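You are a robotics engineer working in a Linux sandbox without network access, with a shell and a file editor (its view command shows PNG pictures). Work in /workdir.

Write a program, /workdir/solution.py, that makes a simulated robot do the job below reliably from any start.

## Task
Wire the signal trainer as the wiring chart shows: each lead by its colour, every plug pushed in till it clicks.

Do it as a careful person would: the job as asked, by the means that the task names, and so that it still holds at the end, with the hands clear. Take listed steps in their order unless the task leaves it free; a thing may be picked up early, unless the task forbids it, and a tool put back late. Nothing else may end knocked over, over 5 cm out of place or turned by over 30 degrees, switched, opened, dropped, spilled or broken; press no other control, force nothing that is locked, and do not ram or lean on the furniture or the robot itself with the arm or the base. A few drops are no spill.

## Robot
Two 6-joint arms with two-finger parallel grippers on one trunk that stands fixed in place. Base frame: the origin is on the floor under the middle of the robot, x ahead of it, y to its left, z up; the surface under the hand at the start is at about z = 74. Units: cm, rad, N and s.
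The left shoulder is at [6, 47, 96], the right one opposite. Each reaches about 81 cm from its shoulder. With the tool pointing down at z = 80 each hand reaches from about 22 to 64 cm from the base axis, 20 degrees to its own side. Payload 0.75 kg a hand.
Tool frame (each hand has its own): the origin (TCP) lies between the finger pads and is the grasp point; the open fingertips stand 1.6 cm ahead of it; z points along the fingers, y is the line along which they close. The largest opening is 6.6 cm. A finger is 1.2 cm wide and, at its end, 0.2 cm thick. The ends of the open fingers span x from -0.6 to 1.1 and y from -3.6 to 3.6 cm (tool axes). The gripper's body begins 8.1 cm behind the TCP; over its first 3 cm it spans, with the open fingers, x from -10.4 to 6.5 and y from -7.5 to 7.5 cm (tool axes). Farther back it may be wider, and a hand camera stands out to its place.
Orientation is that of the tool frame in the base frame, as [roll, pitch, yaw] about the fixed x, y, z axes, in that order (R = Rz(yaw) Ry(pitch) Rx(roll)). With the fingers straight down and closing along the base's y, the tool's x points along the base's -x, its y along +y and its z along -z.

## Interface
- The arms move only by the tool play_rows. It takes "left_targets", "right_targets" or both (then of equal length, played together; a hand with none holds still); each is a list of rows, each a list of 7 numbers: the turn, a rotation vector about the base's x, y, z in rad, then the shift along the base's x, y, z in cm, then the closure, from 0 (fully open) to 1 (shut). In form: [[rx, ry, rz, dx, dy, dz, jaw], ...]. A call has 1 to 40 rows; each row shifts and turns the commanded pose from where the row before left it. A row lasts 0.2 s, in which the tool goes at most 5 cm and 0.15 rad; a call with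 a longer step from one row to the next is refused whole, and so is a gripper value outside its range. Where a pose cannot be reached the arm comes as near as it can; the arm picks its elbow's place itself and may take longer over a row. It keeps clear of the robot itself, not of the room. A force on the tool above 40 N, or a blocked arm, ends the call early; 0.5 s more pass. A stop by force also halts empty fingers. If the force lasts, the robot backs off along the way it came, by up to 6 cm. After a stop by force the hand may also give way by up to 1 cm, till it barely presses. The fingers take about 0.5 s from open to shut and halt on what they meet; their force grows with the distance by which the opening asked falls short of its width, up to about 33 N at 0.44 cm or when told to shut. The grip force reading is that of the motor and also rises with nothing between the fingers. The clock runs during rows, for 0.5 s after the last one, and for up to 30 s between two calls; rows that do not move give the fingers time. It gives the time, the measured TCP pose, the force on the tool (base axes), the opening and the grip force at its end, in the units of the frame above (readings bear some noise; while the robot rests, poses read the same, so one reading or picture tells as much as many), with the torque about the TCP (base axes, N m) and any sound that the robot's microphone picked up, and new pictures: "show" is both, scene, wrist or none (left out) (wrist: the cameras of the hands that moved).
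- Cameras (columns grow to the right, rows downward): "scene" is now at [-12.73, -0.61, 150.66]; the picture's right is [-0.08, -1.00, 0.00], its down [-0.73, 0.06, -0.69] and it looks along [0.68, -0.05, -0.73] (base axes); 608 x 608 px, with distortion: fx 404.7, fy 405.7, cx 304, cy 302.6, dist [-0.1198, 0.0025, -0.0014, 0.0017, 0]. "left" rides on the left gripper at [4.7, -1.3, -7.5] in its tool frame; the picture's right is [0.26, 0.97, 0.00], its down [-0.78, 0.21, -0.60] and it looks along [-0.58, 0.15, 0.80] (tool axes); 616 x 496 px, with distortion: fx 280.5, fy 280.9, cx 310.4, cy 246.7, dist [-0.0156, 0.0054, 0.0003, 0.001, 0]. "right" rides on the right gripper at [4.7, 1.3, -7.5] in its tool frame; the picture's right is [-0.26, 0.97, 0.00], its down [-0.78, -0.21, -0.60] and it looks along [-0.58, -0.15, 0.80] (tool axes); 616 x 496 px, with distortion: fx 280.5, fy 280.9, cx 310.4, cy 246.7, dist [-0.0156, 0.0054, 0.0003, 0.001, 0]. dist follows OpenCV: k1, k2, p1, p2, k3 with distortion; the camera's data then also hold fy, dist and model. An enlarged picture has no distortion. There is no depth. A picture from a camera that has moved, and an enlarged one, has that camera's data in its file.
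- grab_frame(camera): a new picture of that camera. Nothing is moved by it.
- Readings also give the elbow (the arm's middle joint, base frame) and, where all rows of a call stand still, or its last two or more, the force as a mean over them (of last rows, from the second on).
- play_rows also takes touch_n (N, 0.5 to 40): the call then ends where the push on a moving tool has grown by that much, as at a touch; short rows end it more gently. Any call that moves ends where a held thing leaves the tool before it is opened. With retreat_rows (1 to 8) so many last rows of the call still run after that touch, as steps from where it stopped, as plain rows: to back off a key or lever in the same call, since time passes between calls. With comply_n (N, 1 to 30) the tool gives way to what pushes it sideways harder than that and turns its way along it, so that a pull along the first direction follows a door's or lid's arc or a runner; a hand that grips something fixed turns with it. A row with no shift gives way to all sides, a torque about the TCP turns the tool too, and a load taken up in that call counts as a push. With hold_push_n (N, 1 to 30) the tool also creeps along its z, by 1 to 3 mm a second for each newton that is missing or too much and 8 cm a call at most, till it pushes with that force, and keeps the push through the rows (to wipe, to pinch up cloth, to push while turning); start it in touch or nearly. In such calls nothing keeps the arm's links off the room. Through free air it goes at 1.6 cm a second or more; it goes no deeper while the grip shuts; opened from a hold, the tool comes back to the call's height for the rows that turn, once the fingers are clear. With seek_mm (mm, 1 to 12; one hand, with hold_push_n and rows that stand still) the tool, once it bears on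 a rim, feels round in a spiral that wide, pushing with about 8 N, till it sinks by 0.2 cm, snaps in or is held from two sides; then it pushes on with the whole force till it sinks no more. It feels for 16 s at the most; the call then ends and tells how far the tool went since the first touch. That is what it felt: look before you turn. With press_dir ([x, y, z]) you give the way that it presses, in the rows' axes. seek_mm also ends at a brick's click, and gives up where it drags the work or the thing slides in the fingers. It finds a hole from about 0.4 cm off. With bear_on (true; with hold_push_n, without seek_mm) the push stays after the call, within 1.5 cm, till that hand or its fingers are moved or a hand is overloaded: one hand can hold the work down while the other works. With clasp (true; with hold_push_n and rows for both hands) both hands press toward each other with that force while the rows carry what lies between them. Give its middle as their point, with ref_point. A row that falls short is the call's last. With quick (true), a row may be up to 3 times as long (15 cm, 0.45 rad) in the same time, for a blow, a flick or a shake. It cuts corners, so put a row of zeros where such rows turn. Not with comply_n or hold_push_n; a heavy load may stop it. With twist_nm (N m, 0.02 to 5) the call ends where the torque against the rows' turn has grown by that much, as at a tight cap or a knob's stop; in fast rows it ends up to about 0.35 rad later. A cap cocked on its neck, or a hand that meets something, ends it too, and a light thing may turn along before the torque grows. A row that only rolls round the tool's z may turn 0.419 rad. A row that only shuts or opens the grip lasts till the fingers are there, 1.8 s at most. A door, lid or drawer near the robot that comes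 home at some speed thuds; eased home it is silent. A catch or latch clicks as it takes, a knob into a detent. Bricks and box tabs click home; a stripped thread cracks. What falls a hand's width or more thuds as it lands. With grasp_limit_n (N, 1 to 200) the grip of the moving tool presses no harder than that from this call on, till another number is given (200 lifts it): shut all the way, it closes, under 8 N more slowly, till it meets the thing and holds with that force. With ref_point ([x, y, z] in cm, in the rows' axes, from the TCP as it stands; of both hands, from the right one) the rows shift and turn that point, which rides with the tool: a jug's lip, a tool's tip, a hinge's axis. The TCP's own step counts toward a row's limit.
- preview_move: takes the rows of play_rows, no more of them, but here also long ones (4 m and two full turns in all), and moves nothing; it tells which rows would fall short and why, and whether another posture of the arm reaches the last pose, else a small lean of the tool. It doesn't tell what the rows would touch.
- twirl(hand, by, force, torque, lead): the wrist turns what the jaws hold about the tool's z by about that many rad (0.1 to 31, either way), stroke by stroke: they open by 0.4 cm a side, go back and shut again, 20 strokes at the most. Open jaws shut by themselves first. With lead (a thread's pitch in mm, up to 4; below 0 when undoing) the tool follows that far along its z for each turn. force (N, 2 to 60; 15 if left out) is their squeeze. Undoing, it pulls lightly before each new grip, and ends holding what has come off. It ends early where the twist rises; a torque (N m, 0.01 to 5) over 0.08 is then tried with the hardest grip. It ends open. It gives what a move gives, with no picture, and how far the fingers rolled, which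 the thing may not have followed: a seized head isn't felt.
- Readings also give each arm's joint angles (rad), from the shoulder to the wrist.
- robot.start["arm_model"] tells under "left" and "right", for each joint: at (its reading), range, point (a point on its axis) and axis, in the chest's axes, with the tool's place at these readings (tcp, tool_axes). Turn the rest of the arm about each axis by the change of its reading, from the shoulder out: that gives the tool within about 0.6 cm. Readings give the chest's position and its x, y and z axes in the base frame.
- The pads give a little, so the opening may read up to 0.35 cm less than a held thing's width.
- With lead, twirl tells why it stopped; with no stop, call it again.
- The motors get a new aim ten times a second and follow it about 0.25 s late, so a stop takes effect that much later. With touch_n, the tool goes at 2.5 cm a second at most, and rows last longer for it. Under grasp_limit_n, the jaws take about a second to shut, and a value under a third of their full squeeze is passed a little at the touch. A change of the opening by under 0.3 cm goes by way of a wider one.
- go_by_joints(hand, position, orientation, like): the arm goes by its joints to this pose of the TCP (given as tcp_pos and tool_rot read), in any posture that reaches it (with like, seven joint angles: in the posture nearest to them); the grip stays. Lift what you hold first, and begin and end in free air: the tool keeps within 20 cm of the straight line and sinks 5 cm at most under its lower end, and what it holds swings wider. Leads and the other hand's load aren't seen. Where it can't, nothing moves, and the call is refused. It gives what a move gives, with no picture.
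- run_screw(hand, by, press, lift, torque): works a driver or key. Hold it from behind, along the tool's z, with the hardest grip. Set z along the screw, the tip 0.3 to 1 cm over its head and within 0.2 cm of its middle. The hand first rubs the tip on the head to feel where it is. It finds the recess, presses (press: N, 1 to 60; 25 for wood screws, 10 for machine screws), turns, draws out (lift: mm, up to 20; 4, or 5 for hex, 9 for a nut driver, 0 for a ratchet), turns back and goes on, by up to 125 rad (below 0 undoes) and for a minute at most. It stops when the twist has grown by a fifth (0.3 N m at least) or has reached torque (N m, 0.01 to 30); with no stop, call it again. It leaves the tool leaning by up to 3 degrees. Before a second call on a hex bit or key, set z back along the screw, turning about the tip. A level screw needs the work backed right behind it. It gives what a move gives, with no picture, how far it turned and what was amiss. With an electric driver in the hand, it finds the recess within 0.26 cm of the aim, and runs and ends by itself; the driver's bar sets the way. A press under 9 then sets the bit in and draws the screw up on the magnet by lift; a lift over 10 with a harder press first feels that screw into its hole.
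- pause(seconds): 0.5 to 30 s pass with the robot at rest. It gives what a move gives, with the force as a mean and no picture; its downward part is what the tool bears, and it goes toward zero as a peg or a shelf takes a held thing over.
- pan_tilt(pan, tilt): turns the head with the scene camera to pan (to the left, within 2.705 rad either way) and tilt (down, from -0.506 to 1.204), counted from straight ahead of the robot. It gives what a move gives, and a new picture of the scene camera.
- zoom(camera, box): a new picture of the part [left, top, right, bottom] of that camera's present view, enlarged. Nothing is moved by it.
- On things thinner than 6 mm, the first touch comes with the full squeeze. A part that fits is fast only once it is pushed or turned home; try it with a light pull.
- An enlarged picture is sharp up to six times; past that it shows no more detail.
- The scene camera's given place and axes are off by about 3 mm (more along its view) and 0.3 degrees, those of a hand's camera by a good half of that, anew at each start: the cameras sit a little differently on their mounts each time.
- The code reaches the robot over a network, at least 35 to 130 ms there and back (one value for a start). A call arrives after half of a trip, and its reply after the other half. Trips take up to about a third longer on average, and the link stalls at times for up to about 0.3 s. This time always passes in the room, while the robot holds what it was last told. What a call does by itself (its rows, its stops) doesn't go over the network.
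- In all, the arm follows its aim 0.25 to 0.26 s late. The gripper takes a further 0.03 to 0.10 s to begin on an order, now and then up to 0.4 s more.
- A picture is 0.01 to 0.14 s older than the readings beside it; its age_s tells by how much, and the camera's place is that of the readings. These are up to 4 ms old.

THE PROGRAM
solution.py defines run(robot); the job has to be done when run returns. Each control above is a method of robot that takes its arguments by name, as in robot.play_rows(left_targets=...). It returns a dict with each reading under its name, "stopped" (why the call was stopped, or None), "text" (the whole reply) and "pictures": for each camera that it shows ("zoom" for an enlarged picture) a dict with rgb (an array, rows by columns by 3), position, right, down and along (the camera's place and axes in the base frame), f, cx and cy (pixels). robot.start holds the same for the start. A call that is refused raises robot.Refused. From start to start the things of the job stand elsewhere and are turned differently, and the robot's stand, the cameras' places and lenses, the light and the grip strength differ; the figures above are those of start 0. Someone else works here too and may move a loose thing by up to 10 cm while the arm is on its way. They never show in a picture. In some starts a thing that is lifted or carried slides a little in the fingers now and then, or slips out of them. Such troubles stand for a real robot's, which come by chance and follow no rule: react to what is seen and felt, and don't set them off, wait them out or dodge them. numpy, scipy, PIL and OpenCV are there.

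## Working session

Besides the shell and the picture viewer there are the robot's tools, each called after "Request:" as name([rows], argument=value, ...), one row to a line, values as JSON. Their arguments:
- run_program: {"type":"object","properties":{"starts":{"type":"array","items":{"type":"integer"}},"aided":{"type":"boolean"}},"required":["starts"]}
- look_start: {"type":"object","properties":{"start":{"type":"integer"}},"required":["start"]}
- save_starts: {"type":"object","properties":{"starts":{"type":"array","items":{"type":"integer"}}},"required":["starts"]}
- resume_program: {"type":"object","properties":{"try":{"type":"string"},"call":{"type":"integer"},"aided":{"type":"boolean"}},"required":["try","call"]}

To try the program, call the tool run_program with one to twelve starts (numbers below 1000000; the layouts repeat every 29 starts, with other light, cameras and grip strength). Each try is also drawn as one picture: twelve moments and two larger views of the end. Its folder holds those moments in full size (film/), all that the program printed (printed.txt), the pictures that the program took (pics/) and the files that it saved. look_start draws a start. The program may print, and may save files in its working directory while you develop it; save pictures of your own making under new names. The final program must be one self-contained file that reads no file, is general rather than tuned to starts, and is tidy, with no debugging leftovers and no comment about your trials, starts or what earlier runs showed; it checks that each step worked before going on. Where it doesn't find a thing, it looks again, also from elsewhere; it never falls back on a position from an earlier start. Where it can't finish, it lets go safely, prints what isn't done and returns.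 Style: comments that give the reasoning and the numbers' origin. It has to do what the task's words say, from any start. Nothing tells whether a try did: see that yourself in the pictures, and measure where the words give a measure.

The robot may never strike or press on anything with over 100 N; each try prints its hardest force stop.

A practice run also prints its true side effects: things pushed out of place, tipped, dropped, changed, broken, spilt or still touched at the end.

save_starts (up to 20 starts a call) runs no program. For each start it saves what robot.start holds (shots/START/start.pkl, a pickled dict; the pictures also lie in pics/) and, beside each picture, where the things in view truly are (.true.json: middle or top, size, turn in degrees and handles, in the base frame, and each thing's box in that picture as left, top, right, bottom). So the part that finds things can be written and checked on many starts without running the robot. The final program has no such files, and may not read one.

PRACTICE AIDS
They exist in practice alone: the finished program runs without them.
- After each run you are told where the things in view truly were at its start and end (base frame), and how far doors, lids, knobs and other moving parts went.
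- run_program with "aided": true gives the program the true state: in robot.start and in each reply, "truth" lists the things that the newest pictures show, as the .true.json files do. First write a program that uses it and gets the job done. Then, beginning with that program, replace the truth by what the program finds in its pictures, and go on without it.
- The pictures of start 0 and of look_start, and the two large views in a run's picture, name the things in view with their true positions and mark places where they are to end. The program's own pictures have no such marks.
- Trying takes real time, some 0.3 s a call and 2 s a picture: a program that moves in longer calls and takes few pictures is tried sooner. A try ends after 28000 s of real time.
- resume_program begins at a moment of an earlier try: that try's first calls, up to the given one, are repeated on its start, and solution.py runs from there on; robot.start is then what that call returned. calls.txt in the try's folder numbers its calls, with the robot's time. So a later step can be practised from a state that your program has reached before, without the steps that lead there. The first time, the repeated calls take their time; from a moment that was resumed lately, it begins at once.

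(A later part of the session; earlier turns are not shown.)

```bash
cd /workdir && cat src/g_plan.py
```

```text
# ---------------------------------------------------------------- how to hold a plug, and where

GRIP_OPENING = 2.4       # leaves 5 mm on each side of a plug's body
CONE_OPENING = 1.6       # and the same beside its cone
GRIP_PLACES = (0, -0.7, 0.9, -2.7, -3.5)      # along a plug; only the first two will do for pushing it in
# A plug goes in with the hand's camera over its pin.  The fingers then have to slant by this much
# for the camera to stay in front of the trainer; more would put the hand's bracket on the bench.
PLUG_IN_PITCH = np.radians(28)
# Places of the pin's tip (before the socket, outward from it, over it) from which the hand's camera
# sees the socket and its label beside the pin.  The camera is rolled, and sees farther inward.
LOOKOUTS = ((2.7, 1.5, 6.0), (1.2, 2.6, 6.0), (4.2, 2.0, 6.0))
HOVER = 9.0
HANGING = BENCH + LEAD_SPAN + PIN_TIP      # height of a held plug when the pin of the other just touches
LAID_LENGTH = 40.0       # the hand's way over the bench while it lets a lead down; a little taut
TRAIL = 6.5              # the stiff lead hangs so far behind the plug that is held level
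ROBOT_FRONT, ROBOT_TOP = 18.3, 83.5      # the robot's own base plate, measured from a hand's camera

# over: the camera is on the pin's side.  pitch: the fingers slant toward the pin.  lean: the hand
# rolls about the plug, to its left.  at: where along the plug the pads meet it.  back: how far the
# plug is first drawn back, from under a strand that lies across it.
Hold = namedtuple("Hold", "over pitch lean at back", defaults=[0])


def opening_for(at):
    return CONE_OPENING if at < -2.5 else GRIP_OPENING


@functools.cache
def tool_on_plug(hold):
    """The tool's pose in the frame of a lying plug, with a fingertip just on the bench."""
    rolled = turn([-hold.lean, 0, 0])
    axes = rolled @ turn([0, -hold.pitch, 0]) @ np.diag([1, -1, -1] if hold.over else [-1, 1, -1])
    lowest = (np.vstack(fingers(opening_for(hold.at))) @ axes.T)[:, 2].min()
    pads = axes @ [0.27, 0, 1.0]
    return Pose(rolled @ [hold.at - pads[0], 0, (-BODY_SIDE - lowest) / np.cos(hold.lean)], axes)


def raised(plug, hold, height):
    """The tool's pose so high over its grasp of a plug, the plug staying between the fingers."""
    return plug.upright() @ tool_on_plug(hold).shifted(turn([-hold.lean, 0, 0]) @ UP * height)


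def lifted_off(plug, hold):
    """The tool's pose once it has taken a plug up."""
    return raised(plug, hold, 3.0).shifted(-hold.back * plug.upright().R[:, 0])


def plug_before(socket, lean, gap, rise=0.0):
    """A plug's pose with its pin so far in front of a socket; a gap below 0 is inside it."""
    return socket @ Pose([-PIN_TIP - gap, 0, rise], turn([-lean, 0, 0]))


def plug_looking(socket, lean, arm, lookout):
    gap, aside, rise = lookout
    return plug_before(socket, lean, gap) @ Pose([0, aside * arm.outward, rise], np.eye(3))


def between(*corners):
    """Points about 1 cm apart along the lines from corner to corner."""
    corners = np.array(corners, float)
    return np.vstack([np.linspace(a, b, int(np.linalg.norm(b - a)) + 2) for a, b in zip(corners, corners[1:])])


# The hand behind its fingers, from the job sheet: finger rails, camera, bracket and motor.
HAND = np.vstack([between([x, -y, z], [x, y, z], [-x2, y, z], [-x2, -y, z], [x, -y, z]) for x, x2, y, z in (
    (2.5, 2.5, 7.5, -8.1), (2.5, 2.5, 7.5, -11), (6.5, 10.4, 2.6, -8.1), (6.5, 10.4, 2.6, -13), (3, 3, 3, -20))])


class Room:
    """What a hand has to keep clear of, as boxes in the trainer's frame."""

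    def __init__(self, face, filled):
        self.frame, floor = face.frame, BENCH - SOCKET_HEIGHT
        left, right = face.places.max() + 3.2, face.places.min() - 3.2
        boxes = [([0, right, floor], [8, left, TRAINER_TOP - SOCKET_HEIGHT]),
                 ([2, right, floor], [8, left, TRAINER_TOP + 2.3 - SOCKET_HEIGHT]),     # button, sensors, lamp
                 ([6, -200, floor], [60, 200, 60])]                                     # the charts behind it
        boxes += [([CONE_END - BODY_HALF - 1, face.places[k] - 0.8, -0.8], [0, face.places[k] + 0.8, 0.8]) for k in filled]
        self.low, self.high = map(np.array, zip(*boxes))

    def clearance(self, tool, opening, held=None):
        """The least gap between hand and room, after allowing for a slant that is 3 degrees off."""
        blades = [between(*((x, side * (opening / 2 + thick), z) for x, z, thick in (*FINGER[0], FINGER[0][0])))
                  for side in (-1, 1)]
        load = [] if held is None else [held.out(between([CONE_END, 0, -BODY_SIDE], [PIN_TIP, 0, -BODY_SIDE]))]
        own = np.vstack([HAND, *blades, *load])
        points = tool.out(own)
        local = self.frame.into(points)[:, None]
        gaps = np.maximum(self.low - local, local - self.high).max(-1).min(-1)
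        gaps = np.minimum(gaps, np.maximum(points[:, 0] - ROBOT_FRONT, points[:, 2] - ROBOT_TOP))
        gaps[:len(HAND)] = np.minimum(gaps[:len(HAND)], points[:len(HAND), 2] - BENCH)
        return np.min(gaps - 0.05 * np.linalg.norm(own, axis=1))


Direct = namedtuple("Direct", "cost colour plug arm hold socket lean track")
Relay = namedtuple("Relay", "cost colour plug arm hold place hold_there")
PLUG_IN_HOLD = Hold(True, PLUG_IN_PITCH, 0, 0)


def remembered(method):
    """For a planner's answers, which hold as long as its one look at the bench does."""
    @functools.wraps(method)
    def answer(self, *question):
        if (method, question) not in self.memory:
            self.memory[method, question] = method(self, *question)
        return self.memory[method, question]
    return answer


class Planner:
    """Chooses the next plug, with hand and hold, from what one look at the bench shows.

    A lead that lies under another and is carried back over it hooks into it, and both go taut.  So
    each lead is first drawn out by one plug till it hangs free, is laid down on top of the others on
    the way to its socket, and is finished before the next one is begun.

    A plug goes straight into its socket where one hand can do that.  Otherwise it is first laid
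    down again, pointing at the trainer, where the hand for that socket can take it."""

    def __init__(self, arms, face, room, bench, past):
        """past holds the steps that put no plug in; they are not repeated lightly."""
        self.arms, self.face, self.room, self.bench, self.past = arms, face, room, bench, past
        self.memory = {}

    def tried(self, colour, plug, within):
        return [old for old in self.past if old.colour == colour and np.linalg.norm(old.plug.p - plug.p) < within]

    @remembered
    def socket_ways(self, index):
        """(cost, arm, lean) of each arm's easiest way to push a plug into a socket, the best first."""
        socket, held, best = self.face.socket(index), tool_on_plug(PLUG_IN_HOLD), []
        for arm in self.arms:
            ways = []
            for lean in np.radians(np.arange(-35, 36, 5)):
                tools = [plug @ held for plug in (plug_looking(socket, lean, arm, LOOKOUTS[0]),
                                                  plug_before(socket, lean, 3), plug_before(socket, lean, -PIN_DEPTH))]
                strain = max(arm.strain(tool) for tool in tools)
                if strain < 1.1 and self.room.clearance(tools[-1], GRIP_OPENING) > 0:
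                    ways.append((strain ** 2 + 4 * lean ** 2, arm, lean))
            best += sorted(ways, key=first)[:1]
        return sorted(best, key=first)

    @remembered
    def clutter(self, colour, plug):
        """For each place at which a plug may be held: (cost of what lies in the fingers' way, Hold.back)."""
        bench = self.bench
        own = cv2.dilate(bench.cover(plug, (BODY, CONE, STUB, PIN)), bench.disc(0.9))
        foreign = np.max([like for other, like in bench.like.items() if other not in (colour, "black")], axis=0)
        taken = np.maximum(foreign, (1 - bench.bare) * (1 - own) * bench.known)
        # A strand gives way to a finger; what is as wide as a plug stops it.
        solid = cv2.morphologyEx(np.uint8(taken > 0.5), cv2.MORPH_OPEN, bench.disc(1.25))

        def seen(layer, along, across):
            x, y = np.meshgrid(np.arange(*along, bench.CELL), across)
            return bench.at(layer, plug.out(np.stack([x, y, np.where(abs(y) < BODY_SIDE, 0.5, -0.3)], -1)))

        found = {}
        for at in GRIP_PLACES:
            pads, half = (at - 1.2, at + 1.05), opening_for(at) / 2
            crossed = seen(taken, (at + 0.6, PIN_TIP + 0.3), (-1.3, 1.3)).max(1).min() > 0.6
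            found[at] = (25 * seen(taken, pads, np.linspace(-1, 1, 28) * (half + 0.5)).mean() + 1.5 * crossed
                         + 30 * seen(solid, pads, np.outer((-1, 1), half + np.array([-0.1, 0.1, 0.3]))).mean(), 5.5 * crossed)
        return found

    def overhang(self, tool):
        """How much of the hand hangs low over other work, such as the tray, which is 7 cm high at most."""
        points = tool.out(HAND)
        under = self.bench.at(self.bench.bulky, points * [1, 1, 0] + UP * LYING)
        return float(np.sum(under * (points[:, 2] < BENCH + 8))) / 10

    def holds(self, arm, colour, plug, overs, pitches, places):
        """(cost, hold) for each way in which this arm can pick up a plug, the cheapest first."""
        found = []
        for over, pitch, lean, at in itertools.product(overs, pitches, np.radians([0, -10, 10, -20, 20, -27, 27]), places):
            clutter, back = self.clutter(colour, plug)[at]
            hold = Hold(over, pitch, lean, at, back)
            tool = raised(plug, hold, 0)
            strain = max(arm.strain(tool), arm.strain(raised(plug, hold, HOVER)))
            if strain < 1:
                gap = min(self.room.clearance(pose, opening_for(at)) for pose in (tool, raised(plug, hold, 3), lifted_off(plug, hold)))
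                if gap > -0.25:
                    failures = sum(abs(old.hold.at - at) < 0.7 for old in self.tried(colour, plug, 1.5))
                    found.append((strain ** 2 + 8 * lean ** 2 + 0.3 * abs(at) + clutter + 1.5 * failures
                                  + 7 * max(0.55 - gap, 0) + 3 * self.overhang(tool), hold))
        return sorted(found, key=first)

    @staticmethod
    def turns_short(arm, start, goal):
        """Whether the hand gets there by the short way round, which does not wind up the lead."""
        return abs(arm.posture(goal).roll - arm.posture(start).roll) < np.pi

    @remembered
    def free_room(self, colour):
        """A map of the distance to anything but this lead."""
        bench = self.bench
        own = cv2.dilate(np.uint8(bench.like[colour] > 0.3), bench.disc(0.9))
        taken = np.uint8((bench.bare < 0.5) & (own == 0) | ~bench.known)
        return cv2.distanceTransform(1 - taken, cv2.DIST_L2, 5) * bench.CELL

    @staticmethod
    def aloft(arm, place):
        """The easiest pose in which a hand holds a plug high up: about as it goes in, but tipped up."""
        tools = [(level_pose(*place, swing * arm.outward).nudged([0, 0, 0, 0, -tip, 0]) @ tool_on_plug(PLUG_IN_HOLD), tip + swing)
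                 for tip in (0, 0.25, 0.5, 0.75) for swing in (0, 0.3, 0.6)]
        return min(tools, key=lambda option: arm.strain(option[0]) + 0.3 * option[1])[0]

    @remembered
    def laying(self, colour, arm, index, other):
        """(cost, poses) of the best way to let a hanging lead down, toward the socket of its held plug.

        The hand sinks as fast as it goes, first along a clear lane and then toward the socket.  That
        leaves the loose plug in the lane, if it can be on the side of its own socket."""
        socket, toward = self.face.socket(index), np.sign(self.face.places[other] - self.face.places[index])
        ways = []
        for side, back, bend in itertools.product((1, -1), np.arange(15, 29, 1.5), range(-18, 13, 6)):
            rest = np.hypot(back - TRAIL - 6, bend)
            far = side * (bend + LAID_LENGTH - rest)
            loose = socket @ level_pose(-back, far - 4 * side, LYING - SOCKET_HEIGHT, side * 1.3)
            free = self.bench.at(self.free_room(colour), loose.out(between([-4, 0, 0], [4, 0, 0])))
            tool = raised(loose, PLUG_IN_HOLD, 0)
            onward = min([cost + hand.strain(tool) ** 2 for cost, hand, _ in self.socket_ways(other)] + [4])
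            cost = (onward + 5 * (side != toward) + 0.003 * bend ** 2 + 0.25 * np.mean(np.maximum(4 - free, 0) ** 2)
                    + 3 * self.overhang(tool) + 3 * max(2 - self.room.clearance(tool, GRIP_OPENING), 0)
                    + 0.7 * max(BENCH_EDGE + 9 - loose.p[0], 0)
                    + 9 * self.bench.at(self.bench.bulky, loose.out(between([-9, 0, 0], [7, 0, 0]))).max())
            ways.append((cost, socket.out([[TRAIL - back, far, HANGING - SOCKET_HEIGHT], [TRAIL - back, side * bend, 6 + rest]])))
        best = (np.inf, None)
        for cost, places in sorted(ways, key=first):
            if cost < best[0]:
                track = [self.aloft(arm, place) for place in places]
                best = min(best, (cost + 3 * max(map(arm.strain, track)) ** 4, track), key=first)
        return best

    def drawing(self, arm, plug, hold):
        """Poses that draw a lead out along itself, till its other plug hangs over the highest strand."""
        ahead = unit(plug.R[:, 0] * [1, 1, 0])
        start = min((raised(plug, hold, 12).shifted(out * ahead) for out in (6, 3, 0)), key=lambda tool: max(arm.strain(tool), 0.7))
        x, y, _ = plug.p + 4 * ahead
        return [start, self.aloft(arm, [np.clip(x, 34, 44), arm.outward * np.clip(arm.outward * y, 12, 36), HANGING + 6])]

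    def socket_costs(self, colour, index, other):
        """(cost, arm, lean, track) for each arm's way to a socket; other is the lead's other open one."""
        for cost, arm, lean in self.socket_ways(index):
            laying, track = (0, []) if other is None else self.laying(colour, arm, index, other)
            yield cost + laying, arm, lean, track

    def direct(self, colour, plug, index, other):
        """The ways to take a plug from where it lies into a socket."""
        for cost, arm, lean, track in self.socket_costs(colour, index, other):
            goal = plug_before(self.face.socket(index), lean, 0) @ tool_on_plug(PLUG_IN_HOLD)
            for more, hold in self.holds(arm, colour, plug, [True], [PLUG_IN_PITCH], GRIP_PLACES[:2])[:4]:
                if abs(hold.lean) < 0.36 and more < 3 and self.turns_short(arm, raised(plug, hold, 0), goal):
                    yield Direct(cost + more, colour, plug, arm, hold, index, lean, track and self.drawing(arm, plug, hold) + track)

    def resting_places(self, colour, index, other, anchor):
        """(cost, pose) of clear places from which a plug can go straight into this socket."""
        socket, places = self.face.socket(index), []
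        for (cost, arm, *_), back, aside, heading in itertools.product(
                self.socket_costs(colour, index, other), np.arange(11, 28, 2.0), np.arange(-30, 31, 2.5), (0.1, 0.6)):
            plug = socket @ level_pose(-back, aside, LYING - SOCKET_HEIGHT, heading * arm.outward)
            free = self.bench.at(self.free_room(colour), plug.out([[-1.5, 0, 0], [0, 0, 0], [1.5, 0, 0]])).min()
            if free < 0.5 or anchor is not None and np.linalg.norm(plug.p - anchor) > 0.72 * LEAD_SPAN:
                continue
            if anchor is not None:      # on the wrong side of its seated plug the lead would curl
                cost += 0.3 * max(6 - np.sign(socket.p[1] - anchor[1]) * (plug.p[1] - anchor[1]), 0)
            # The lead is springy and may swing a plug round a little when it is let go.
            strain = max(arm.strain(raised(plug.nudged([0, 0, 0, 0, 0, swing]), PLUG_IN_HOLD, 0)) for swing in (-0.35, 0.35))
            if strain < 1 and self.room.clearance(raised(plug, PLUG_IN_HOLD, 0), GRIP_OPENING) > 1.2:
                places.append((cost + strain ** 2 + 0.03 * np.hypot(back, aside) + 0.5 * max(3.5 - free, 0) ** 2, plug))
        return sorted(places, key=first)

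    def refuge(self, step, plug, anchor):
        """(place, hold) for laying down a plug that did not go in; at worst, where it came from."""
        places = [(cost + 0.1 * np.linalg.norm(place.p - plug.p), place, PLUG_IN_HOLD)
                  for cost, place in self.resting_places(step.colour, step.socket, None, anchor)
                  if step.arm.strain(raised(place, PLUG_IN_HOLD, 0)) < 1]
        return min(places + [(20, step.plug, step.hold)], key=first)[1:]

    def relay(self, colour, plug, places):
        """The easiest way of each arm and each side of its hand to lay a plug on one of these places."""
        for arm, over in itertools.product(self.arms, (False, True)):
            holds = self.holds(arm, colour, plug, [over], np.radians([0, -15, 15, 28]), GRIP_PLACES)
            options = []
            for cost, hold in holds[:6]:
                start, found = raised(plug, hold, 0), len(options)
                for (more, place), lean in itertools.product(places, np.radians([0, -18, 18])):
                    there = hold._replace(lean=lean)
                    tool = raised(place, there, 0)
                    strain = max(arm.strain(tool), arm.strain(raised(place, there, 4)))
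                    if strain < 1 and self.turns_short(arm, start, tool) and self.room.clearance(tool, GRIP_OPENING) > 1:
                        options.append(Relay(cost + more + strain ** 2 + 5 * lean ** 2 + abs(hold.pitch) + 3 * self.overhang(tool)
                                             + 0.03 * np.linalg.norm(place.p - plug.p), colour, plug, arm, hold, place, there))
                    if len(options) > found + 30:
                        break
            yield from sorted(options, key=first)[:1]

    def next_step(self, plugs, sockets, seated):
        """The best step, or None.  For each colour: its loose plugs, its open sockets, its seated plug."""
        def urgency(colour):
            """A lead with one end in is finished first.  Then the rearmost comes, before loops cover
            it; close under the sockets it would be out of reach once other plugs stand over it."""
            gaps = [-self.face.frame.into(plug.p)[0] for plug in plugs[colour]]
            return 20 if colour in seated else 3 * ramp(min(gaps), 9, 5) - 0.5 * np.mean(gaps)

        def covered(colour, plug):
            """A strand that lies on a lead near its plug would be carried off with it."""
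            return 0 if colour in seated else np.interp(self.bench.uncovered(colour, plug), (8, 20, 35, 40), (4, 1, 0.5, 0))

        def total(step):
            cost = step.cost - urgency(step.colour)
            if isinstance(step, Relay):      # the plug still has to be put in
                cost += 2.5 if step.colour in seated else 4 + 0.15 * np.linalg.norm(step.place.p - step.plug.p)
            same = [old for old in self.tried(step.colour, step.plug, 5) if type(old) is type(step)]
            return cost + 1.5 * len(same) ** 2 + 2 * sum(old.arm is step.arm and old.hold == step.hold for old in same)

        best, step = np.inf, None
        for colour in sorted((colour for colour in plugs if plugs[colour]), key=urgency, reverse=True):
            ends = list(itertools.permutations(sockets[colour])) if len(sockets[colour]) > 1 else [(*sockets[colour], None)]
            for kind, plug, (index, other) in itertools.product((Direct, Relay), plugs[colour], ends):
                extra = covered(colour, plug)
                # Planning is slow, so what would not win even in its best case is left out.
                least = min(map(first, self.socket_costs(colour, index, other)), default=np.inf) + extra - urgency(colour)
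                if least + (0 if kind is Direct else 3 if colour in seated else 5) < best:
                    options = (self.direct(colour, plug, index, other) if kind is Direct else
                               self.relay(colour, plug, self.resting_places(colour, index, other, seated.get(colour))))
                    best, step = min([(best, step), *((total(option) + extra, option) for option in options)], key=first)
        steps = [step] if step else []
        for step in sorted(steps, key=total)[:1]:
            trace("PLAN", type(step).__name__, step.colour, step.plug.p, angles(step.plug)[2], step.arm.side, np.array(step.hold), "cost", step.cost, best,
                  *((step.socket, step.lean) if isinstance(step, Direct) else (step.place.p, angles(step.place)[2], step.hold_there.lean)))
            if isinstance(step, Direct) and step.track:
                trace("  track", *[tool.p.round(0) for tool in step.track], np.array([step.arm.strain(tool) for tool in step.track]))
        return step
```

```bash
cd /workdir && cat src/h_job.py
```

```text
# ---------------------------------------------------------------- the job

HEAD_POSES = ((0.0, 0.85), (0.0, 0.7), (0.2, 0.8), (-0.2, 0.8))      # pan and tilt
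MOST_STEPS = 26
# The hand's camera looks down on the pin, so it tells the tip's height only to 1.5 mm, against
# 0.3 mm sideways.  The tip is therefore set down this much too high, and feels its way down.
FEEL_FROM = (0.22, 0.4, 0.3)


def trace(*items):
    print(*(np.round(item, 2) if isinstance(item, (np.ndarray, float)) else item for item in items))


def angles(pose):
    return np.degrees(Rotation.from_matrix(pose.R).as_euler("xyz")).round(1)


class Insertion:
    """The last millimetres, with the pin's tip in touch.  They go by the arm's readings alone."""

    def __init__(self, arm, socket):
        self.arm, self.socket, self.origin = arm, socket, arm.pose
        self.start = self.tip
        self.asked = np.r_[self.start, 0]      # the tip's place and the push that the command stands for

    @property
    def tip(self):
        return self.socket.into((self.arm.pose @ self.arm.held).out([PIN_TIP, 0, 0]))

    def ask(self, place, push):
        """Lead the command to where the tip, if held at this place, pushes so hard; 1.3 N a row."""
        poses, goal = [], np.r_[place, push]
        for *at, force in np.linspace(self.asked, goal, int(abs(push - self.asked[3]) / 1.3) + 2):
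            pose = self.origin.shifted(self.socket.R @ (at - self.start))
            poses.append(self.arm.leading(pose, force * self.socket.R[:, 0], self.socket.out(at)))
        self.asked = goal
        self.arm.play(rows_through(poses))
        trace("  ask", goal, self.tip, self.arm.force, self.arm.link.heard)

    def feel(self, aim):
        """Draw the tip down the socket under a light push; whether it dropped into the hole."""
        self.ask([-0.05, 0, aim], 0.5)
        for height in aim - np.arange(0, 0.65, 0.08):
            self.ask([-0.05, 0, height], 4)
            if self.tip[0] > 0.17:
                return True
        # The tip may hang in the hole's mouth, held by the very pull that drew it down.
        self.ask([0.35, *self.tip[1:]], 3)
        return self.tip[0] > 0.22

    def push_home(self):
        """The pin slides freely for 9 mm; then its catch takes 8 to 12 N.  A pin that lags is jammed."""
        across = self.tip[1:]
        for depth, push in ((0.6, 3), (0.9, 3), (1.2, 8), (1.25, 12), (1.3, 15), (1.3, 18)):
            self.ask([depth, *across], push)
            if "snap" in self.arm.link.heard or not depth - 0.35 < self.tip[0] < PIN_DEPTH + 0.6:
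                break

    def run(self, aim):
        """Whether the plug's catch has taken."""
        link, home = self.arm.link, PIN_DEPTH - 0.35
        link.heard = ""
        try:
            if self.feel(aim):
                self.push_home()
        except Setback:      # the robot may stop the hardest push just as the catch takes; that unloads the arm
            self.asked = np.r_[self.tip, 0]
        if self.tip[0] > home and "snap" not in link.heard:
            # A click can go unheard.  A plug that has caught stands a light pull.
            self.ask([self.tip[0], *self.asked[1:3]], -5)
        # Left loaded, the hand would spring away when it opens.
        self.ask([self.tip[0], *self.asked[1:3]], 0)
        return self.tip[0] > home and "pop" not in link.heard


class Job:
    def __init__(self, robot):
        self.link = Link(robot)
        self.arms = [Arm(self.link, side) for side in ("left", "right")]
        self.face = self.wiring = self.room = self.view = None
        self.filled = {}         # socket -> colour of the plug in it
        self.past = []           # the steps that put no plug in

    # ---- looking with the head

    def park_pose(self, arm):
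        """Beside its own shoulder a hand hides nothing of the leads; it keeps its wrist's roll."""
        pose = Pose([30, 42 * arm.outward, 100], np.diag([-1, 1, -1]))
        twist = np.clip(arm.posture(arm.pose).roll, -2.4, 2.4) - arm.posture(pose).roll
        return pose.nudged([0, 0, 0, 0, 0, twist])

    def park(self):
        for arm in self.arms:
            for opening in (0.5, 4.0, 2.0, None):
                try:
                    if self.room is None:
                        arm.move(self.park_pose(arm), speed=4.0)
                    elif np.linalg.norm(arm.pose.p - self.park_pose(arm).p) > 4:
                        self.travel(arm, self.park_pose(arm), HOVER)
                    break
                except Setback as setback:
                    if opening is None:
                        raise
                    # A strand round the fingers goes slack when they close, one between them when they open.
                    print(f"While drawing back, {setback}.")
                    with contextlib.suppress(Setback):
                        arm.move(arm.pose.shifted(UP * np.clip(BENCH + 5 - arm.pose.p[2], -3, 0)), opening=opening, speed=1.0)
                        arm.move(arm.pose.shifted(-7 * arm.pose.R[:, 2]), speed=1.0)

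    def aim_head(self, pan, tilt):
        self.view = Picture(self.link.call("pan_tilt", pan=pan, tilt=tilt)["pictures"]["scene"])

    def bench_pictures(self):
        """Two enlarged pictures, which hold the bench as far as the arms reach."""
        halves = ([[x, side * y, BENCH] for x in (21, 60) for y in (-2, 52)] for side in (-1, 1))
        return [self.link.zoom("scene", self.view.box_round(np.array(half), 0)) for half in halves]

    def study(self, pictures):
        """Find the sockets and read the chart; whether that worked."""
        row = find_row(pictures)
        if row is None:
            return False
        frame, reach = row[0], row[1] + 8
        thirds = ([[0, reach * (middle + y), z] for y in (-0.35, 0.35) for z in (-3, 3)] for middle in (-2 / 3, 0, 2 / 3))
        face = Face(frame, reach, [self.link.zoom("scene", self.view.box_round(frame.out(third), 0)) for third in thirds])
        bars = chart_bars(self.view, frame)
        if len(bars) < 2:
            return False
        ends = np.vstack(list(bars.values()))
        middle, half = (ends.min(0) + ends.max(0)) / 2, 1.35 * np.ptp(ends[:, 0])
        self.wiring = read_chart(self.link.zoom("scene", self.view.box(middle - half, middle + half, 0)), face)
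        self.face, self.room = face, Room(face, self.filled)
        return self.wiring is not None

    def map_bench(self, pictures, low=(16, -58), high=(60, 58), hidden=None):
        bench = BenchMap(pictures, low, high, hidden)
        # The trainer, and the plugs that are in it, are not part of the bench.
        local = self.face.frame.into(bench.points)
        beside = (local[..., 1] > self.face.places.max() + 3.2) | (local[..., 1] < self.face.places.min() - 3.2)
        bench.known &= local[..., 0] < np.where(beside, 6, -0.4)
        for index in self.filled:
            seated = plug_before(self.face.socket(index), 0, -PIN_DEPTH)
            bench.known &= cv2.dilate(bench.cover(seated, (BODY, CONE)), bench.disc(1.0)) == 0
        return bench

    def loose_plugs(self, bench, colour, least):
        """(score, pose) of this lead's plugs on a map, leaving out the one that is in its socket."""
        seated = [self.face.socket(index).p for index in self.filled if self.filled[index] == colour]
        return [(score, plug) for score, plug in bench.plugs(colour)
                if score > least and all(np.linalg.norm(plug.p - place) > 6 for place in seated)]

    def search(self, colour, found):
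        """Look with the hands for a plug that the head does not see well; found is what the head saw."""
        for arm in self.arms:
            for x, y in ((42, 28), (42, 8), (28, 8), (28, 28)):
                if max(map(first, found), default=0) < 0.55:
                    # Near the robot the camera stands on the far side, and looks back under the base plate.
                    spot = level_pose(x, y * arm.outward, LYING, 0.7 * arm.outward)
                    self.travel(arm, raised(spot, Hold(x < 35, 0, 0, 0), 15), HOVER, opening=WIDEST)
                    picture = self.link.look(arm.side)
                    bench = self.map_bench([picture], spot.p[:2] - 16, spot.p[:2] + 16, arm.hides(picture))
                    found = found + self.loose_plugs(bench, colour, 0.35)
            self.park()
        return [plug for _, plug in sorted(found, key=first)[-1:]]

    # ---- moving

    def travel(self, arm, goal, height, opening=None):
        """Go to a pose by the first way that is clear: straight, or at least so high over the bench."""
        start = arm.pose

        def lifted(pose, level):
            return pose.shifted(UP * max(level - pose.p[2], 0))

        def drawn_in(pose, level):
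            home = np.array([34, 22 * arm.outward, level])
            return Pose(home + (lifted(pose, level).p - home) * 0.6, pose.R)

        ways = []
        for level in BENCH + height + np.array([0, 3, 7]):
            ways += [[lifted(start, level), lifted(goal, level), goal],
                     [lifted(start, level), drawn_in(start, level), drawn_in(goal, level), lifted(goal, level), goal]]
        risks = []
        for way in ways:
            way[:] = [b for a, b in zip([start, *way], way) if np.abs(a.step_to(b)).max() > 0.01]
            poses = [pose for a, b in zip([start, *way], way) for pose in arm.way(a, b, 2.0)] or [goal]
            # The ends were planned with their own margins; between them the readings may be 2 cm off.
            ends = [min(np.linalg.norm(pose.p - start.p), np.linalg.norm(pose.p - goal.p)) for pose in poses]
            risks.append(max(max(min(0.4 * end - 1, 2) - self.room.clearance(pose, opening or arm.opening, arm.held),
                                 5 * (arm.strain(pose) - 1.25)) for pose, end in zip(poses, ends)))
            if risks[-1] <= 0:
                break
        trace("  travel", arm.side, goal.p, np.array(risks))
        arm.move(*(ways[int(np.argmin(risks))] or [goal]), opening=opening, speed=3.5 if arm.held is None else 2.0)

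    # ---- picking up and laying down

    def lying_plug(self, arm, colour, expected):
        """The plug near where it is expected, as the hand's camera sees it from above."""
        picture = self.link.look(arm.side)
        hidden = arm.hides(picture)
        bench = BenchMap([picture], expected.p[:2] - 10, expected.p[:2] + 10, hidden)
        for score, pose in bench.plugs(colour):
            step = expected.step_to(pose)
            if score > 0.35 and np.linalg.norm(step[:2]) < 4.5 and abs(step[5]) < 0.6:
                pose, share = fit_rolled_plug(picture, colour, pose, [1, 1, 1.5, 0.05, 0.1, 0.2], hidden)
                trace("  hover fit", score, pose.p, angles(pose), share)
                if share > 0.4:
                    return pose
        raise Setback(f"the {colour} plug is not where the head saw it")

    def refit(self, arm, colour, plug, spread, fit=fit_plug):
        picture = arm.view(plug.out([[x, y, 0] for x in (-3.6, 3.8) for y in (-1.3, 1.3)]), 150)
        fitted, share = fit(picture, colour, plug, spread, arm.hides(picture))
        trace("  refit", plug.step_to(fitted) * [1, 1, 1, 57, 57, 57], angles(fitted), share)
        if share < 0.28:
            raise Setback(f"the {colour} plug does not show where it should")
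        return fitted

    def pick(self, step):
        """Take a plug from the bench; by how much the readings put the bench too high."""
        arm, colour, hold, exact = step.arm, step.colour, step.hold, isinstance(step, Direct)
        self.travel(arm, raised(step.plug, hold, HOVER), HOVER, opening=4.5)
        plug = self.lying_plug(arm, colour, step.plug)
        for _ in range(2):
            arm.move(raised(plug, hold, 3.5), opening=opening_for(hold.at), speed=2.0)
            plug = self.refit(arm, colour, plug, [0.4, 0.4, 0.7, 0.04, 0.2, 0.1], fit_rolled_plug)
            arm.move(raised(plug, hold, 2.7), speed=1.0)
            # The camera's own mount leaves the plug's height up to 0.9 cm in doubt, so the bench is felt.
            arm.lower(raised(plug, hold, height) for height in np.arange(2.3, -0.6, -0.4))
            if exact:
                plug = self.refit(arm, colour, plug, [0.2, 0.2, 0.3, 0.04, 0.1, 0.05])
            miss = plug.upright().R.T @ (raised(plug, hold, 0).p - arm.pose.p)
            trace("  grasp miss", miss)
            # Stopped higher than that, a finger stands on the plug itself or on another lead.
            if miss[2] > -1.0:
                break
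        held = arm.pose.inverse() @ plug
        arm.grip(0.0)
        trace("  gripped", arm.opening)
        # The body reads 1.2 cm across its flats and 1.7 across its edges.
        if not (1.08 if exact else 0.15) < arm.opening < 1.8:
            raise Setback(f"the fingers closed to {arm.opening} cm on the {colour} plug")
        # The pads centre the plug and turn it along themselves; on its flats they also square it up.
        pin = unit(held.R[:, 0] * [1, 0, 1])
        arm.held = Pose(held.p * [1, 0, 1], turn(np.cross(held.R[:, 0], pin)) @ held.R)
        if arm.opening < 1.3:
            arm.held = arm.held.unrolled([0, -1 if hold.over else 1, 0])
        arm.move(arm.pose.shifted(lifted_off(plug, hold).p - raised(plug, hold, 0).p), speed=2.0)
        return plug.p[2] - miss[2] - LYING

    def let_go(self, arm):
        """Open just enough to free the plug, and draw the fingers back along themselves."""
        arm.held = None
        arm.grip(max(CONE_OPENING, arm.opening + 1.1) if arm.asked == 0 else arm.asked)
        arm.move(arm.pose.shifted(-4.5 * arm.pose.R[:, 2]), speed=1.5)

    def lay_down(self, arm, place, hold):
        self.travel(arm, raised(place, hold, 3.0), 7.0)
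        arm.lower(raised(place, hold, height) for height in np.arange(1.3, -0.8, -0.4))
        self.let_go(arm)

    def relay(self, step):
        self.lay_down(step.arm, step.place.shifted(UP * self.pick(step)), step.hold_there)

    def recover(self, step, planner):
        """After a setback: lay what the hand holds on the bench, and draw the fingers back."""
        arm = step.arm
        for attempt in range(3):
            try:
                if arm.held is None or arm.opening < 0.15 or attempt == 2:
                    return self.let_go(arm)
                plug = arm.pose @ arm.held
                if isinstance(step, Relay) or np.linalg.norm((plug.p - step.plug.p)[:2]) < 8 and plug.p[2] < BENCH + 3:
                    return self.lay_down(arm, step.plug, step.hold)
                if self.face.frame.into(plug.out([PIN_TIP, 0, 0]))[0] > -2 and plug.p[2] < TRAINER_TOP:
                    arm.move(arm.pose.shifted(-3 * self.face.frame.R[:, 0]), speed=1.0)
                return self.lay_down(arm, *planner.refuge(step, plug, self.seated().get(step.colour)))
            except Setback as setback:
                print(f"While letting go, {setback}.")
                trace(f"SETBACK in recover {setback}")

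    # ---- plugging in

    @staticmethod
    def covered(arm, picture):
        """What the fingers and the plug in them hide."""
        plug = arm.pose @ arm.held
        mask = paint(picture.rgb.shape[:2], [polygon(picture, plug, part) for part in (BODY, PIN)])
        return arm.hides(picture) | cv2.dilate(mask, round_kernel(0.2 * picture.scale(plug.p)))

    def socket_in_view(self, arm, index):
        """A socket's pose as the hand's camera sees it, or None.  It is known by the labels round it."""
        face, expected = self.face, self.face.socket(index)
        picture = arm.view(expected.out([[x, y, z] for x in (-2, 2) for y in (-5, 5) for z in (-1, 3)]), 280)
        hidden = self.covered(arm, picture)
        for disc in find_discs(picture, expected, 4.5, hidden):
            fits = [face.align(picture, hidden, disc, guess, self.filled)
                    for guess in range(len(face.places)) if abs(guess - index) <= 1]
            (second, _), (match, frame) = sorted(fits, key=first)[-2:]
            trace("  labels", match, second)
            if match > max(0.45, second + 0.1):
                return frame @ face.frame.inverse() @ expected
        return None

    def find_again(self, arm, socket):
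        """After a longer move the socket may show 1.5 cm off, which is a third of the way to the next."""
        picture = arm.view(socket.out(DISC * 3), 150)
        for found in find_discs(picture, socket, 2.2, self.covered(arm, picture)):
            trace("  found", socket.step_to(found) * [1, 1, 1, 57, 57, 57], "tip", self.tip(arm, found))
            return found
        raise Setback("the socket does not show where it should")

    def refit_socket(self, arm, socket):
        picture = arm.view(socket.out(DISC * 1.5), 105)
        fitted, share = fit_disc(picture, socket, [0.2, 0.2, 0.2, 0.005, 0.02, 0.02], self.covered(arm, picture))
        trace("  disc", socket.step_to(fitted)[:3], share, "tip", self.tip(arm, fitted), angles(fitted.inverse() @ arm.pose @ arm.held))
        return fitted if share > 0.4 else self.find_again(arm, socket)

    @staticmethod
    def tip(arm, socket):
        """The pin's tip in the socket's frame: its depth, and how far it is left of the axis and over it."""
        return socket.into((arm.pose @ arm.held).out([PIN_TIP, 0, 0]))

    def plug_in(self, step):
        arm, expected = step.arm, self.face.socket(step.socket)

        def tool(plug):
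            return plug @ arm.held.unrolled([0, -1, 0]).inverse()

        self.pick(step)
        with contextlib.suppress(Setback):      # a strand may still lie across it
            self.measure_plug(arm, step.colour)
        if step.track:
            arm.move(*step.track, speed=2.0)
        for lookout in LOOKOUTS:
            self.travel(arm, tool(plug_looking(expected, step.lean, arm, lookout)), HOVER)
            socket = self.socket_in_view(arm, step.socket)
            if socket is not None:
                break
        else:
            raise Setback("the hand's camera does not find the socket")
        trace("  socket", expected.step_to(socket) * [1, 1, 1, 57, 57, 57])
        for aim in FEEL_FROM:
            arm.move(*(tool(plug_before(socket, step.lean, *at)) for at in ((3.2, 2.0), (2.2, 1.4))), speed=1.5)
            self.measure_plug(arm, step.colour)
            if self.room.clearance(tool(plug_before(expected, step.lean, -PIN_DEPTH)), arm.opening) < -0.6:
                raise Setback(f"the {step.colour} plug sits badly in the fingers")
            socket = self.find_again(arm, socket)
            # Going only forward and down keeps every joint on one side of its play.
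            for gap, rise in ((1.4, 0.5), (0.8, 0.2), (0.4, 0.05)):
                arm.move(tool(plug_before(socket, step.lean, gap, aim + rise)), speed=0.25)
                socket = self.refit_socket(arm, socket)
            arm.move(tool(plug_before(socket, step.lean, 0.15, aim)), speed=0.15)
            if Insertion(arm, socket).run(aim):
                self.filled[step.socket] = step.colour
                return self.let_go(arm)
            trace("  missed", self.tip(arm, socket))
            arm.move(arm.pose.shifted(-socket.R[:, 0] * (self.tip(arm, socket)[0] + 2)), speed=1.0)
        raise Setback(f"the {step.colour} plug does not go in")

    def measure_plug(self, arm, colour):
        """See where the plug sits in the fingers; it may have shifted on its way or against a rim."""
        roll = 0.03 if arm.opening < 1.3 else 0.25
        arm.held = arm.pose.inverse() @ self.refit(arm, colour, arm.pose @ arm.held, [0.4, 0.15, 0.3, roll, 0.12, 0.03])

    # ---- the whole job

    def open_sockets(self):
        sockets = {colour: [index for index in pair if index not in self.filled] for colour, pair in self.wiring.items()}
        return {colour: indices for colour, indices in sockets.items() if indices}

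    def seated(self):
        return {colour: self.face.socket(index).p for index, colour in self.filled.items()}

    def check_seated(self, pictures):
        """Strike off the plugs that no longer stand in their sockets."""
        for index, colour in list(self.filled.items()):
            x, y = np.meshgrid(np.arange(-3.5, 1, 0.25), np.linspace(-0.35, 0.35, 5))
            points = self.face.socket(index).out(np.stack([x, y, np.full_like(x, BODY_SIDE)], -1))
            picture = max(pictures, key=lambda picture: picture.sample(points)[1].sum())
            like = likeness(picture.sample(points)[0], colour, bench_colour(picture.rgb))
            trace("  seated", index, colour, "".join(str(int(v * 9.9)) for v in like.mean(0)))
            if like[:, 6:13].mean() < 0.3:
                print(f"The {colour} plug has come out of its socket.")
                del self.filled[index]

    def next_step(self, planner):
        """Plan from what the head sees.  The hands look too where a begun lead, or all that are left, lack a plug."""
        sockets, seated = self.open_sockets(), self.seated()
        found = {colour: self.loose_plugs(planner.bench, colour, 0.35)[:len(sockets[colour])] for colour in sockets}
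        trace("PLUGS", *[f"{colour}:" + ",".join(f"{score:.2f}({pose.p[0]:.0f} {pose.p[1]:.0f} {angles(pose)[2]:.0f})" for score, pose in hits) for colour, hits in found.items()])
        plugs = {colour: [plug for score, plug in hits if score > 0.5] for colour, hits in found.items()}
        for colour in sockets:
            if colour in seated and not plugs[colour]:
                plugs[colour] = self.search(colour, found[colour])
        step = planner.next_step(plugs, sockets, seated)
        if step is None:
            plugs = {colour: self.search(colour, found[colour][len(plugs[colour]):]) for colour in sockets}
            step = planner.next_step(plugs, sockets, seated)
        if step is None:
            raise Setback("no plug is in reach")
        return step

    def wire(self):
        self.park()
        for pan, tilt in HEAD_POSES:
            self.aim_head(pan, tilt)
            if self.study(self.bench_pictures()):
                break
        else:
            raise Setback("the sockets or the chart cannot be read")
        trace(self.wiring, self.face.frame.p)
        for steps_left in range(MOST_STEPS, -1, -1):
            pictures = self.bench_pictures()
            self.check_seated(pictures)
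            if not self.open_sockets() or not steps_left:
                return
            self.room = Room(self.face, self.filled)
            planner = Planner(self.arms, self.face, self.room, self.map_bench(pictures), self.past)
            step = self.next_step(planner)
            try:
                (self.plug_in if isinstance(step, Direct) else self.relay)(step)
            except Setback as setback:
                print(f"Setback: {setback}.")
                trace(f"SETBACK {setback}")
                self.recover(step, planner)
            if not isinstance(step, Direct) or step.socket not in self.filled:
                self.past.append(step)
            self.room = Room(self.face, self.filled)
            self.park()


def run(robot):
    job = Job(robot)
    try:
        job.wire()
    except Setback as setback:
        print(f"Giving up: {setback}.")
    if job.wiring is None:
        print("Not done: no lead is wired.")
    elif job.open_sockets():
        print(f"Not done: these leads still have a plug out: {', '.join(job.open_sockets())}.")
    else:
        print("All leads are wired.")
```

```bash
cd /workdir && cat src/f_arm.py src/e_near.py
```

```text
# ---------------------------------------------------------------- the arms

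WIDEST = 6.6
# How far waist, shoulder and elbow trail their command before they move, measured in small steps.
PLAY = np.array([0.003, 0.014, 0.006])
# Torque for each rad that the command leads waist, shoulder, elbow, forearm and wrist, in N cm,
# from how the force reading grows when the hand is held back.
STIFFNESS = (5500, 26000, 22000, 2000, 9000)
Posture = namedtuple("Posture", "angles axes pivots forearm stretch bend droop roll")


class Setback(Exception):
    """A step did not work; the job looks again and goes on from what it sees."""


class Link:
    """The robot, with its newest readings."""

    def __init__(self, robot):
        self.robot, self.state, self.heard = robot, dict(robot.start), ""

    def call(self, name, **arguments):
        try:
            reply = getattr(self.robot, name)(**arguments)
        except self.robot.Refused as refusal:
            raise Setback(f"{name} was refused: {refusal}") from refusal
        self.state.update(reply)
        self.heard += f" {reply['heard']}" if "heard" in reply else ""
        return reply

    def look(self, camera):
        return Picture(self.call("grab_frame", camera=camera)["pictures"][camera])

    def zoom(self, camera, box):
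        return Picture(self.call("zoom", camera=camera, box=box)["pictures"]["zoom"])


class Arm:
    def __init__(self, link, side):
        self.link, self.side, self.outward = link, side, 1 if side == "left" else -1
        start = link.state
        model = start["arm_model"][side]
        chest = Pose(start["chest position"], np.array(start["chest axes"]).T)
        shoulder, elbow, wrist, tcp = chest.out([*np.array(model["point"])[[1, 3, 5]], model["tcp"]])
        self.shoulder = shoulder
        self.upper, self.fore, self.hand = np.linalg.norm([elbow - shoulder, wrist - elbow, tcp - wrist], axis=1)
        self.lens = Picture(start["pictures"][side])
        self.mount = self.pose.inverse() @ self.lens.pose
        self.asked = WIDEST
        self.slack = np.zeros(3)     # how far the command leads the first three joints
        self.held = None             # the pose of the plug in the fingers, in the tool's frame

    @property
    def pose(self):
        state = self.link.state
        return Pose(state[f"{self.side}_tcp_pos"], Rotation.from_euler("xyz", state[f"{self.side}_tool_rot"]).as_matrix())

    @property
    def opening(self):
        return self.link.state[f"{self.side}_opening"]

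    @property
    def force(self):
        return np.array(self.link.state[f"{self.side}_ft_force"])

    def posture(self, pose):
        """How the arm stands, elbow up, with its tool at a pose."""
        tool = pose.R[:, 2]
        span = pose.p - self.hand * tool - self.shoulder
        stretch = np.linalg.norm(span)
        ahead = unit(span * [1, 1, 0])
        across = np.array([ahead[1], -ahead[0], 0])
        rise = np.arcsin(span[2] / stretch)
        upper, fore = (rise + sign * np.arccos(np.clip((a * a + stretch ** 2 - b * b) / (2 * a * stretch), -1, 1))
                       for sign, a, b in ((1, self.upper, self.fore), (-1, self.fore, self.upper)))
        elbow = self.shoulder + self.upper * (np.cos(upper) * ahead + np.sin(upper) * UP)
        forearm, under = np.cos(fore) * ahead + np.sin(fore) * UP, np.sin(fore) * ahead - np.cos(fore) * UP
        return Posture(angles=np.array([np.arctan2(ahead[1], ahead[0]), upper, fore - upper]),
                       axes=np.array([UP, across, across]), pivots=np.array([self.shoulder, self.shoulder, elbow]),
                       forearm=forearm, stretch=stretch, bend=np.arccos(np.clip(tool @ forearm, -1, 1)), droop=tool @ under,
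                       roll=np.arctan2(forearm @ pose.R[:, 1], -forearm @ pose.R[:, 0]))

    def strain(self, pose):
        """0 for an easy pose, 1 at the limit of what the arm is asked to do.

        The limits leave room for what the hand's camera corrects: the wrist reaches 60.6 cm, bends
        by 2.2, rolls by 3.05 either way, and flips over where it is straight."""
        posture = self.posture(pose)
        return max(0, (posture.stretch - 49) / 7.5, (30 - posture.stretch) / 8, (0.5 - posture.droop) / 0.33,
                   (posture.bend - 1.8) / 0.28, (abs(posture.roll) - 2.55) / 0.33)

    def leading(self, pose, force, point):
        """Where the command has to be for the tool, held at a pose, to put a force on a point.

        The waist is far softer than the rest.  A command that simply lay ahead of the tool would
        push along the line from the shoulder instead, and jam a pin in its hole."""
        posture, wrist = self.posture(pose), pose.p - self.hand * pose.R[:, 2]
        axes = [*posture.axes, posture.forearm, unit(np.cross(posture.forearm, pose.R[:, 2]))]
        for axis, pivot, stiffness in reversed(list(zip(axes, [*posture.pivots, wrist, wrist], STIFFNESS))):
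            lead = turn(axis * (np.cross(point - pivot, force) @ axis) / stiffness)
            pose = Pose(pivot + lead @ (pose.p - pivot), lead @ pose.R)
        return pose

    def way(self, start, goal, speed):
        """Poses, a row apart, along a straight line; the hand rolls the way that its joint allows."""
        axis = np.cross(start.R[:, 2], goal.R[:, 2])
        swing = axis / max(np.linalg.norm(axis), 1e-9) * np.arctan2(np.linalg.norm(axis), start.R[:, 2] @ goal.R[:, 2])

        def at(part, twist):
            return Pose(start.p + part * (goal.p - start.p), turn(part * swing) @ start.R @ turn(part * twist * UP))

        rolls = np.unwrap([self.posture(at(part, 0)).roll for part in np.linspace(0, 1, 7)])
        twist = self.posture(goal).roll - rolls[-1]
        rows = max(np.linalg.norm(goal.p - start.p) / speed, np.hypot(np.linalg.norm(swing), twist) / 0.13)
        # Long ways begin and end with half steps, so that the soft joints do not swing past.
        steps = np.r_[0.5, np.ones(int(rows)), 0.5] if rows > 1 else np.ones(1)
        return [at(part, twist) for part in np.cumsum(steps) / steps.sum()]

    def rows(self, goals, speed):
        """The rows through these poses, and the turn of the first three joints that ends them."""
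        poses = [self.pose]
        for goal in goals:
            poses += self.way(poses[-1], goal, speed)
        rows = rows_through(poses)
        end = self.posture(poses[-1])
        last = end.angles - self.posture(poses[max(len(poses) - 6, 0)]).angles
        # A joint has to be led by its play before it follows, so that much is added to the way.
        extra = np.where(abs(last) > 0.001 + PLAY / 4, PLAY * np.sign(last) - self.slack, 0)
        lead = np.r_[extra @ end.axes, extra @ np.cross(end.axes, poses[-1].p - end.pivots)]
        rows[:5] += lead / min(len(rows), 5)
        return rows, last, extra

    def move(self, *goals, speed, opening=None):
        """Go through these poses; speed is in cm a row."""
        if opening is not None:
            self.asked = opening
        before = self.posture(self.pose).angles
        rows, last, extra = self.rows(goals, speed)
        for row in range(0, len(rows), 40):
            self.play(rows[row:row + 40])
        now = self.posture(self.pose).angles
        if len(rows) > 5:
            self.slack = np.where(abs(last) > 0.003, PLAY * np.sign(last), self.slack + extra)
        else:
            went = now - before
            self.slack = np.where(abs(went) > 0.002, PLAY * np.sign(went), np.clip(self.slack + extra + last - went, -PLAY, PLAY))

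    def play(self, rows):
        jaw = 1 - self.asked / WIDEST
        reply = self.link.call("play_rows", **{f"{self.side}_targets": [[*map(float, row), jaw] for row in rows]})
        if reply["stopped"]:
            raise Setback(f"the {self.side} hand was stopped: {reply['stopped']}")

    def lower(self, goals):
        """Go down through these poses until the fingers meet something, then take the weight off them.

        Through free air the upward force reads under 6 N and the hand trails by 0.3 cm at most."""
        for goal in goals:
            self.move(goal, speed=0.6)
            trace("  lower", goal.p - self.pose.p, self.force)
            if self.force[2] + 12 * max(self.pose.p[2] - goal.p[2], 0) > 9.5:
                self.play([[0, 0, 0, *(UP * (self.force[2] - 4) / 16)]])      # the arm gives 1 cm for 16 N
                break

    def grip(self, opening):
        self.asked = opening
        self.play(np.zeros((1, 6)))

    def view(self, points, least):
        """An enlarged picture of the hand's camera that holds these points."""
        lens = copy.copy(self.lens)
        lens.pose = self.pose @ self.mount
        return self.link.zoom(self.side, lens.box_round(points, least * np.array([1, lens.height / lens.width])))

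    def hides(self, picture):
        """What the fingers cover in a picture of this hand's camera."""
        return finger_mask(picture, self.pose, self.opening)


# ---------------------------------------------------------------- close views from a hand

def free_outline(picture, pose, part, others):
    """The outline of a part where it is in view and clear of the other parts."""
    points, normals = outline(picture, pose, part)
    pixels = picture.project(pose.out(points))
    covered = paint(picture.rgb.shape[:2], [polygon(picture, pose, other) for other in others])
    free = picture.shows(pixels, 4) & (profiles(covered, pixels, normals, np.array([-2, 0, 2])).max(1) == 0)
    return points[free], normals[free], pixels[free]


def fit_parts(picture, pose, spread, parts, hidden, reaches):
    """Fit a pose to the edges of its parts, given as (points, likeness, parts that cover it).

    Edges in the likeness draw it in, over these reaches in cm; then those in the colours, which
    are sharper, settle it.  It also gives the share of the outline that lies on an edge."""
    belief, share = (pose, spread), 0.0
    for reach in (*reaches, 0, 0):
        found = []
        span = max(reach * picture.scale(pose.p), 3.0)
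        for part, like, others in parts:
            points, normals, pixels = free_outline(picture, pose, part, others)
            if len(points):
                offsets, weights = likeness_edges(like, pixels, normals, span)
                if reach == 0:
                    offsets, sharp = colour_edges(picture.rgb, pixels, normals, 2.0)
                    weights = weights * sharp
                # An edge with a finger on its outer side may be that finger's own.
                beyond = profiles(hidden, pixels + normals * offsets[:, None], normals, np.array([4, 6]))
                found.append((points, normals, offsets, weights * (1 - beyond.max(1))))
        if not found:
            return pose, 0.0
        points, normals, offsets, weights = map(np.concatenate, zip(*found))
        pose, misses = fit_pose(picture, pose, points, normals, offsets, weights, span / 3 if reach else 0.5, belief)
        share = np.sum((abs(misses) < 1.5) & (weights > 0.3)) / max(len(weights), 20)
    return pose, share


def fit_plug(picture, colour, pose, spread, hidden, reaches=(0.6, 0.3, 0.15, 0.08)):
    bench = bench_colour(picture.rgb)
    like, metal = (likeness(picture.rgb, name, bench) for name in (colour, "metal"))
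    parts = [(BODY, like, (CONE, PIN)), (CONE, like, (BODY, STUB)), (PIN, metal, (BODY,))]
    return fit_parts(picture, pose, spread, parts, hidden, reaches)


def fit_rolled_plug(picture, colour, pose, spread, hidden):
    """The same for a plug that a twisted lead may have rolled onto an edge, where it looks wider."""
    fits = [fit_plug(picture, colour, pose, spread, hidden)]
    if fits[0][1] < 0.9:
        for roll in (-0.5, 0.5):
            fitted, share = fit_plug(picture, colour, pose.nudged([0, 0, 0, roll, 0, 0]), [*spread[:3], 0.2, *spread[4:]], hidden)
            fits.append((fitted, share - 0.06))
    return max(fits, key=lambda fit: fit[1])


def fit_disc(picture, pose, spread, hidden, reaches=(0.4, 0.2, 0.1)):
    dark = ramp(ink(grey(picture.rgb), 1.6 * picture.scale(pose.p)), 0.15, 0.55)
    return fit_parts(picture, pose, spread, [(DISC, dark, ())], hidden, reaches)


def find_discs(picture, expected, within, hidden):
    """The poses of the sockets in a hand's picture that are so near to one that is expected."""
    scale = picture.scale(expected.p)
    discs = []
    for pixels in blobs((ink(grey(picture.rgb), 1.6 * scale) > 0.35) & (hidden == 0), 0.3 * scale ** 2):
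        rays = picture.rays(pixels) @ expected.R
        if rays[:, 0].min() < 0.05:
            continue
        # On a face 1 cm from the camera the disc would be this small, which gives its distance.
        flat = rays / rays[:, :1]
        _, wide, high = flat.std(0)
        pose = Pose(picture.pose.p + expected.R @ flat.mean(0) * DISC_RADIUS / 2 / wide, expected.R)
        if 0.55 < high / wide < 1.8 and np.all(abs(expected.into(pose.p)) < within):
            discs.append(pose)
    for pose in sorted(discs, key=lambda pose: abs(expected.into(pose.p)[1])):
        pose, share = fit_disc(picture, pose, [1, 1, 1, 0.01, 0.07, 0.07], hidden, (0.2, 0.1))
        if share > 0.6:
            yield pose
```

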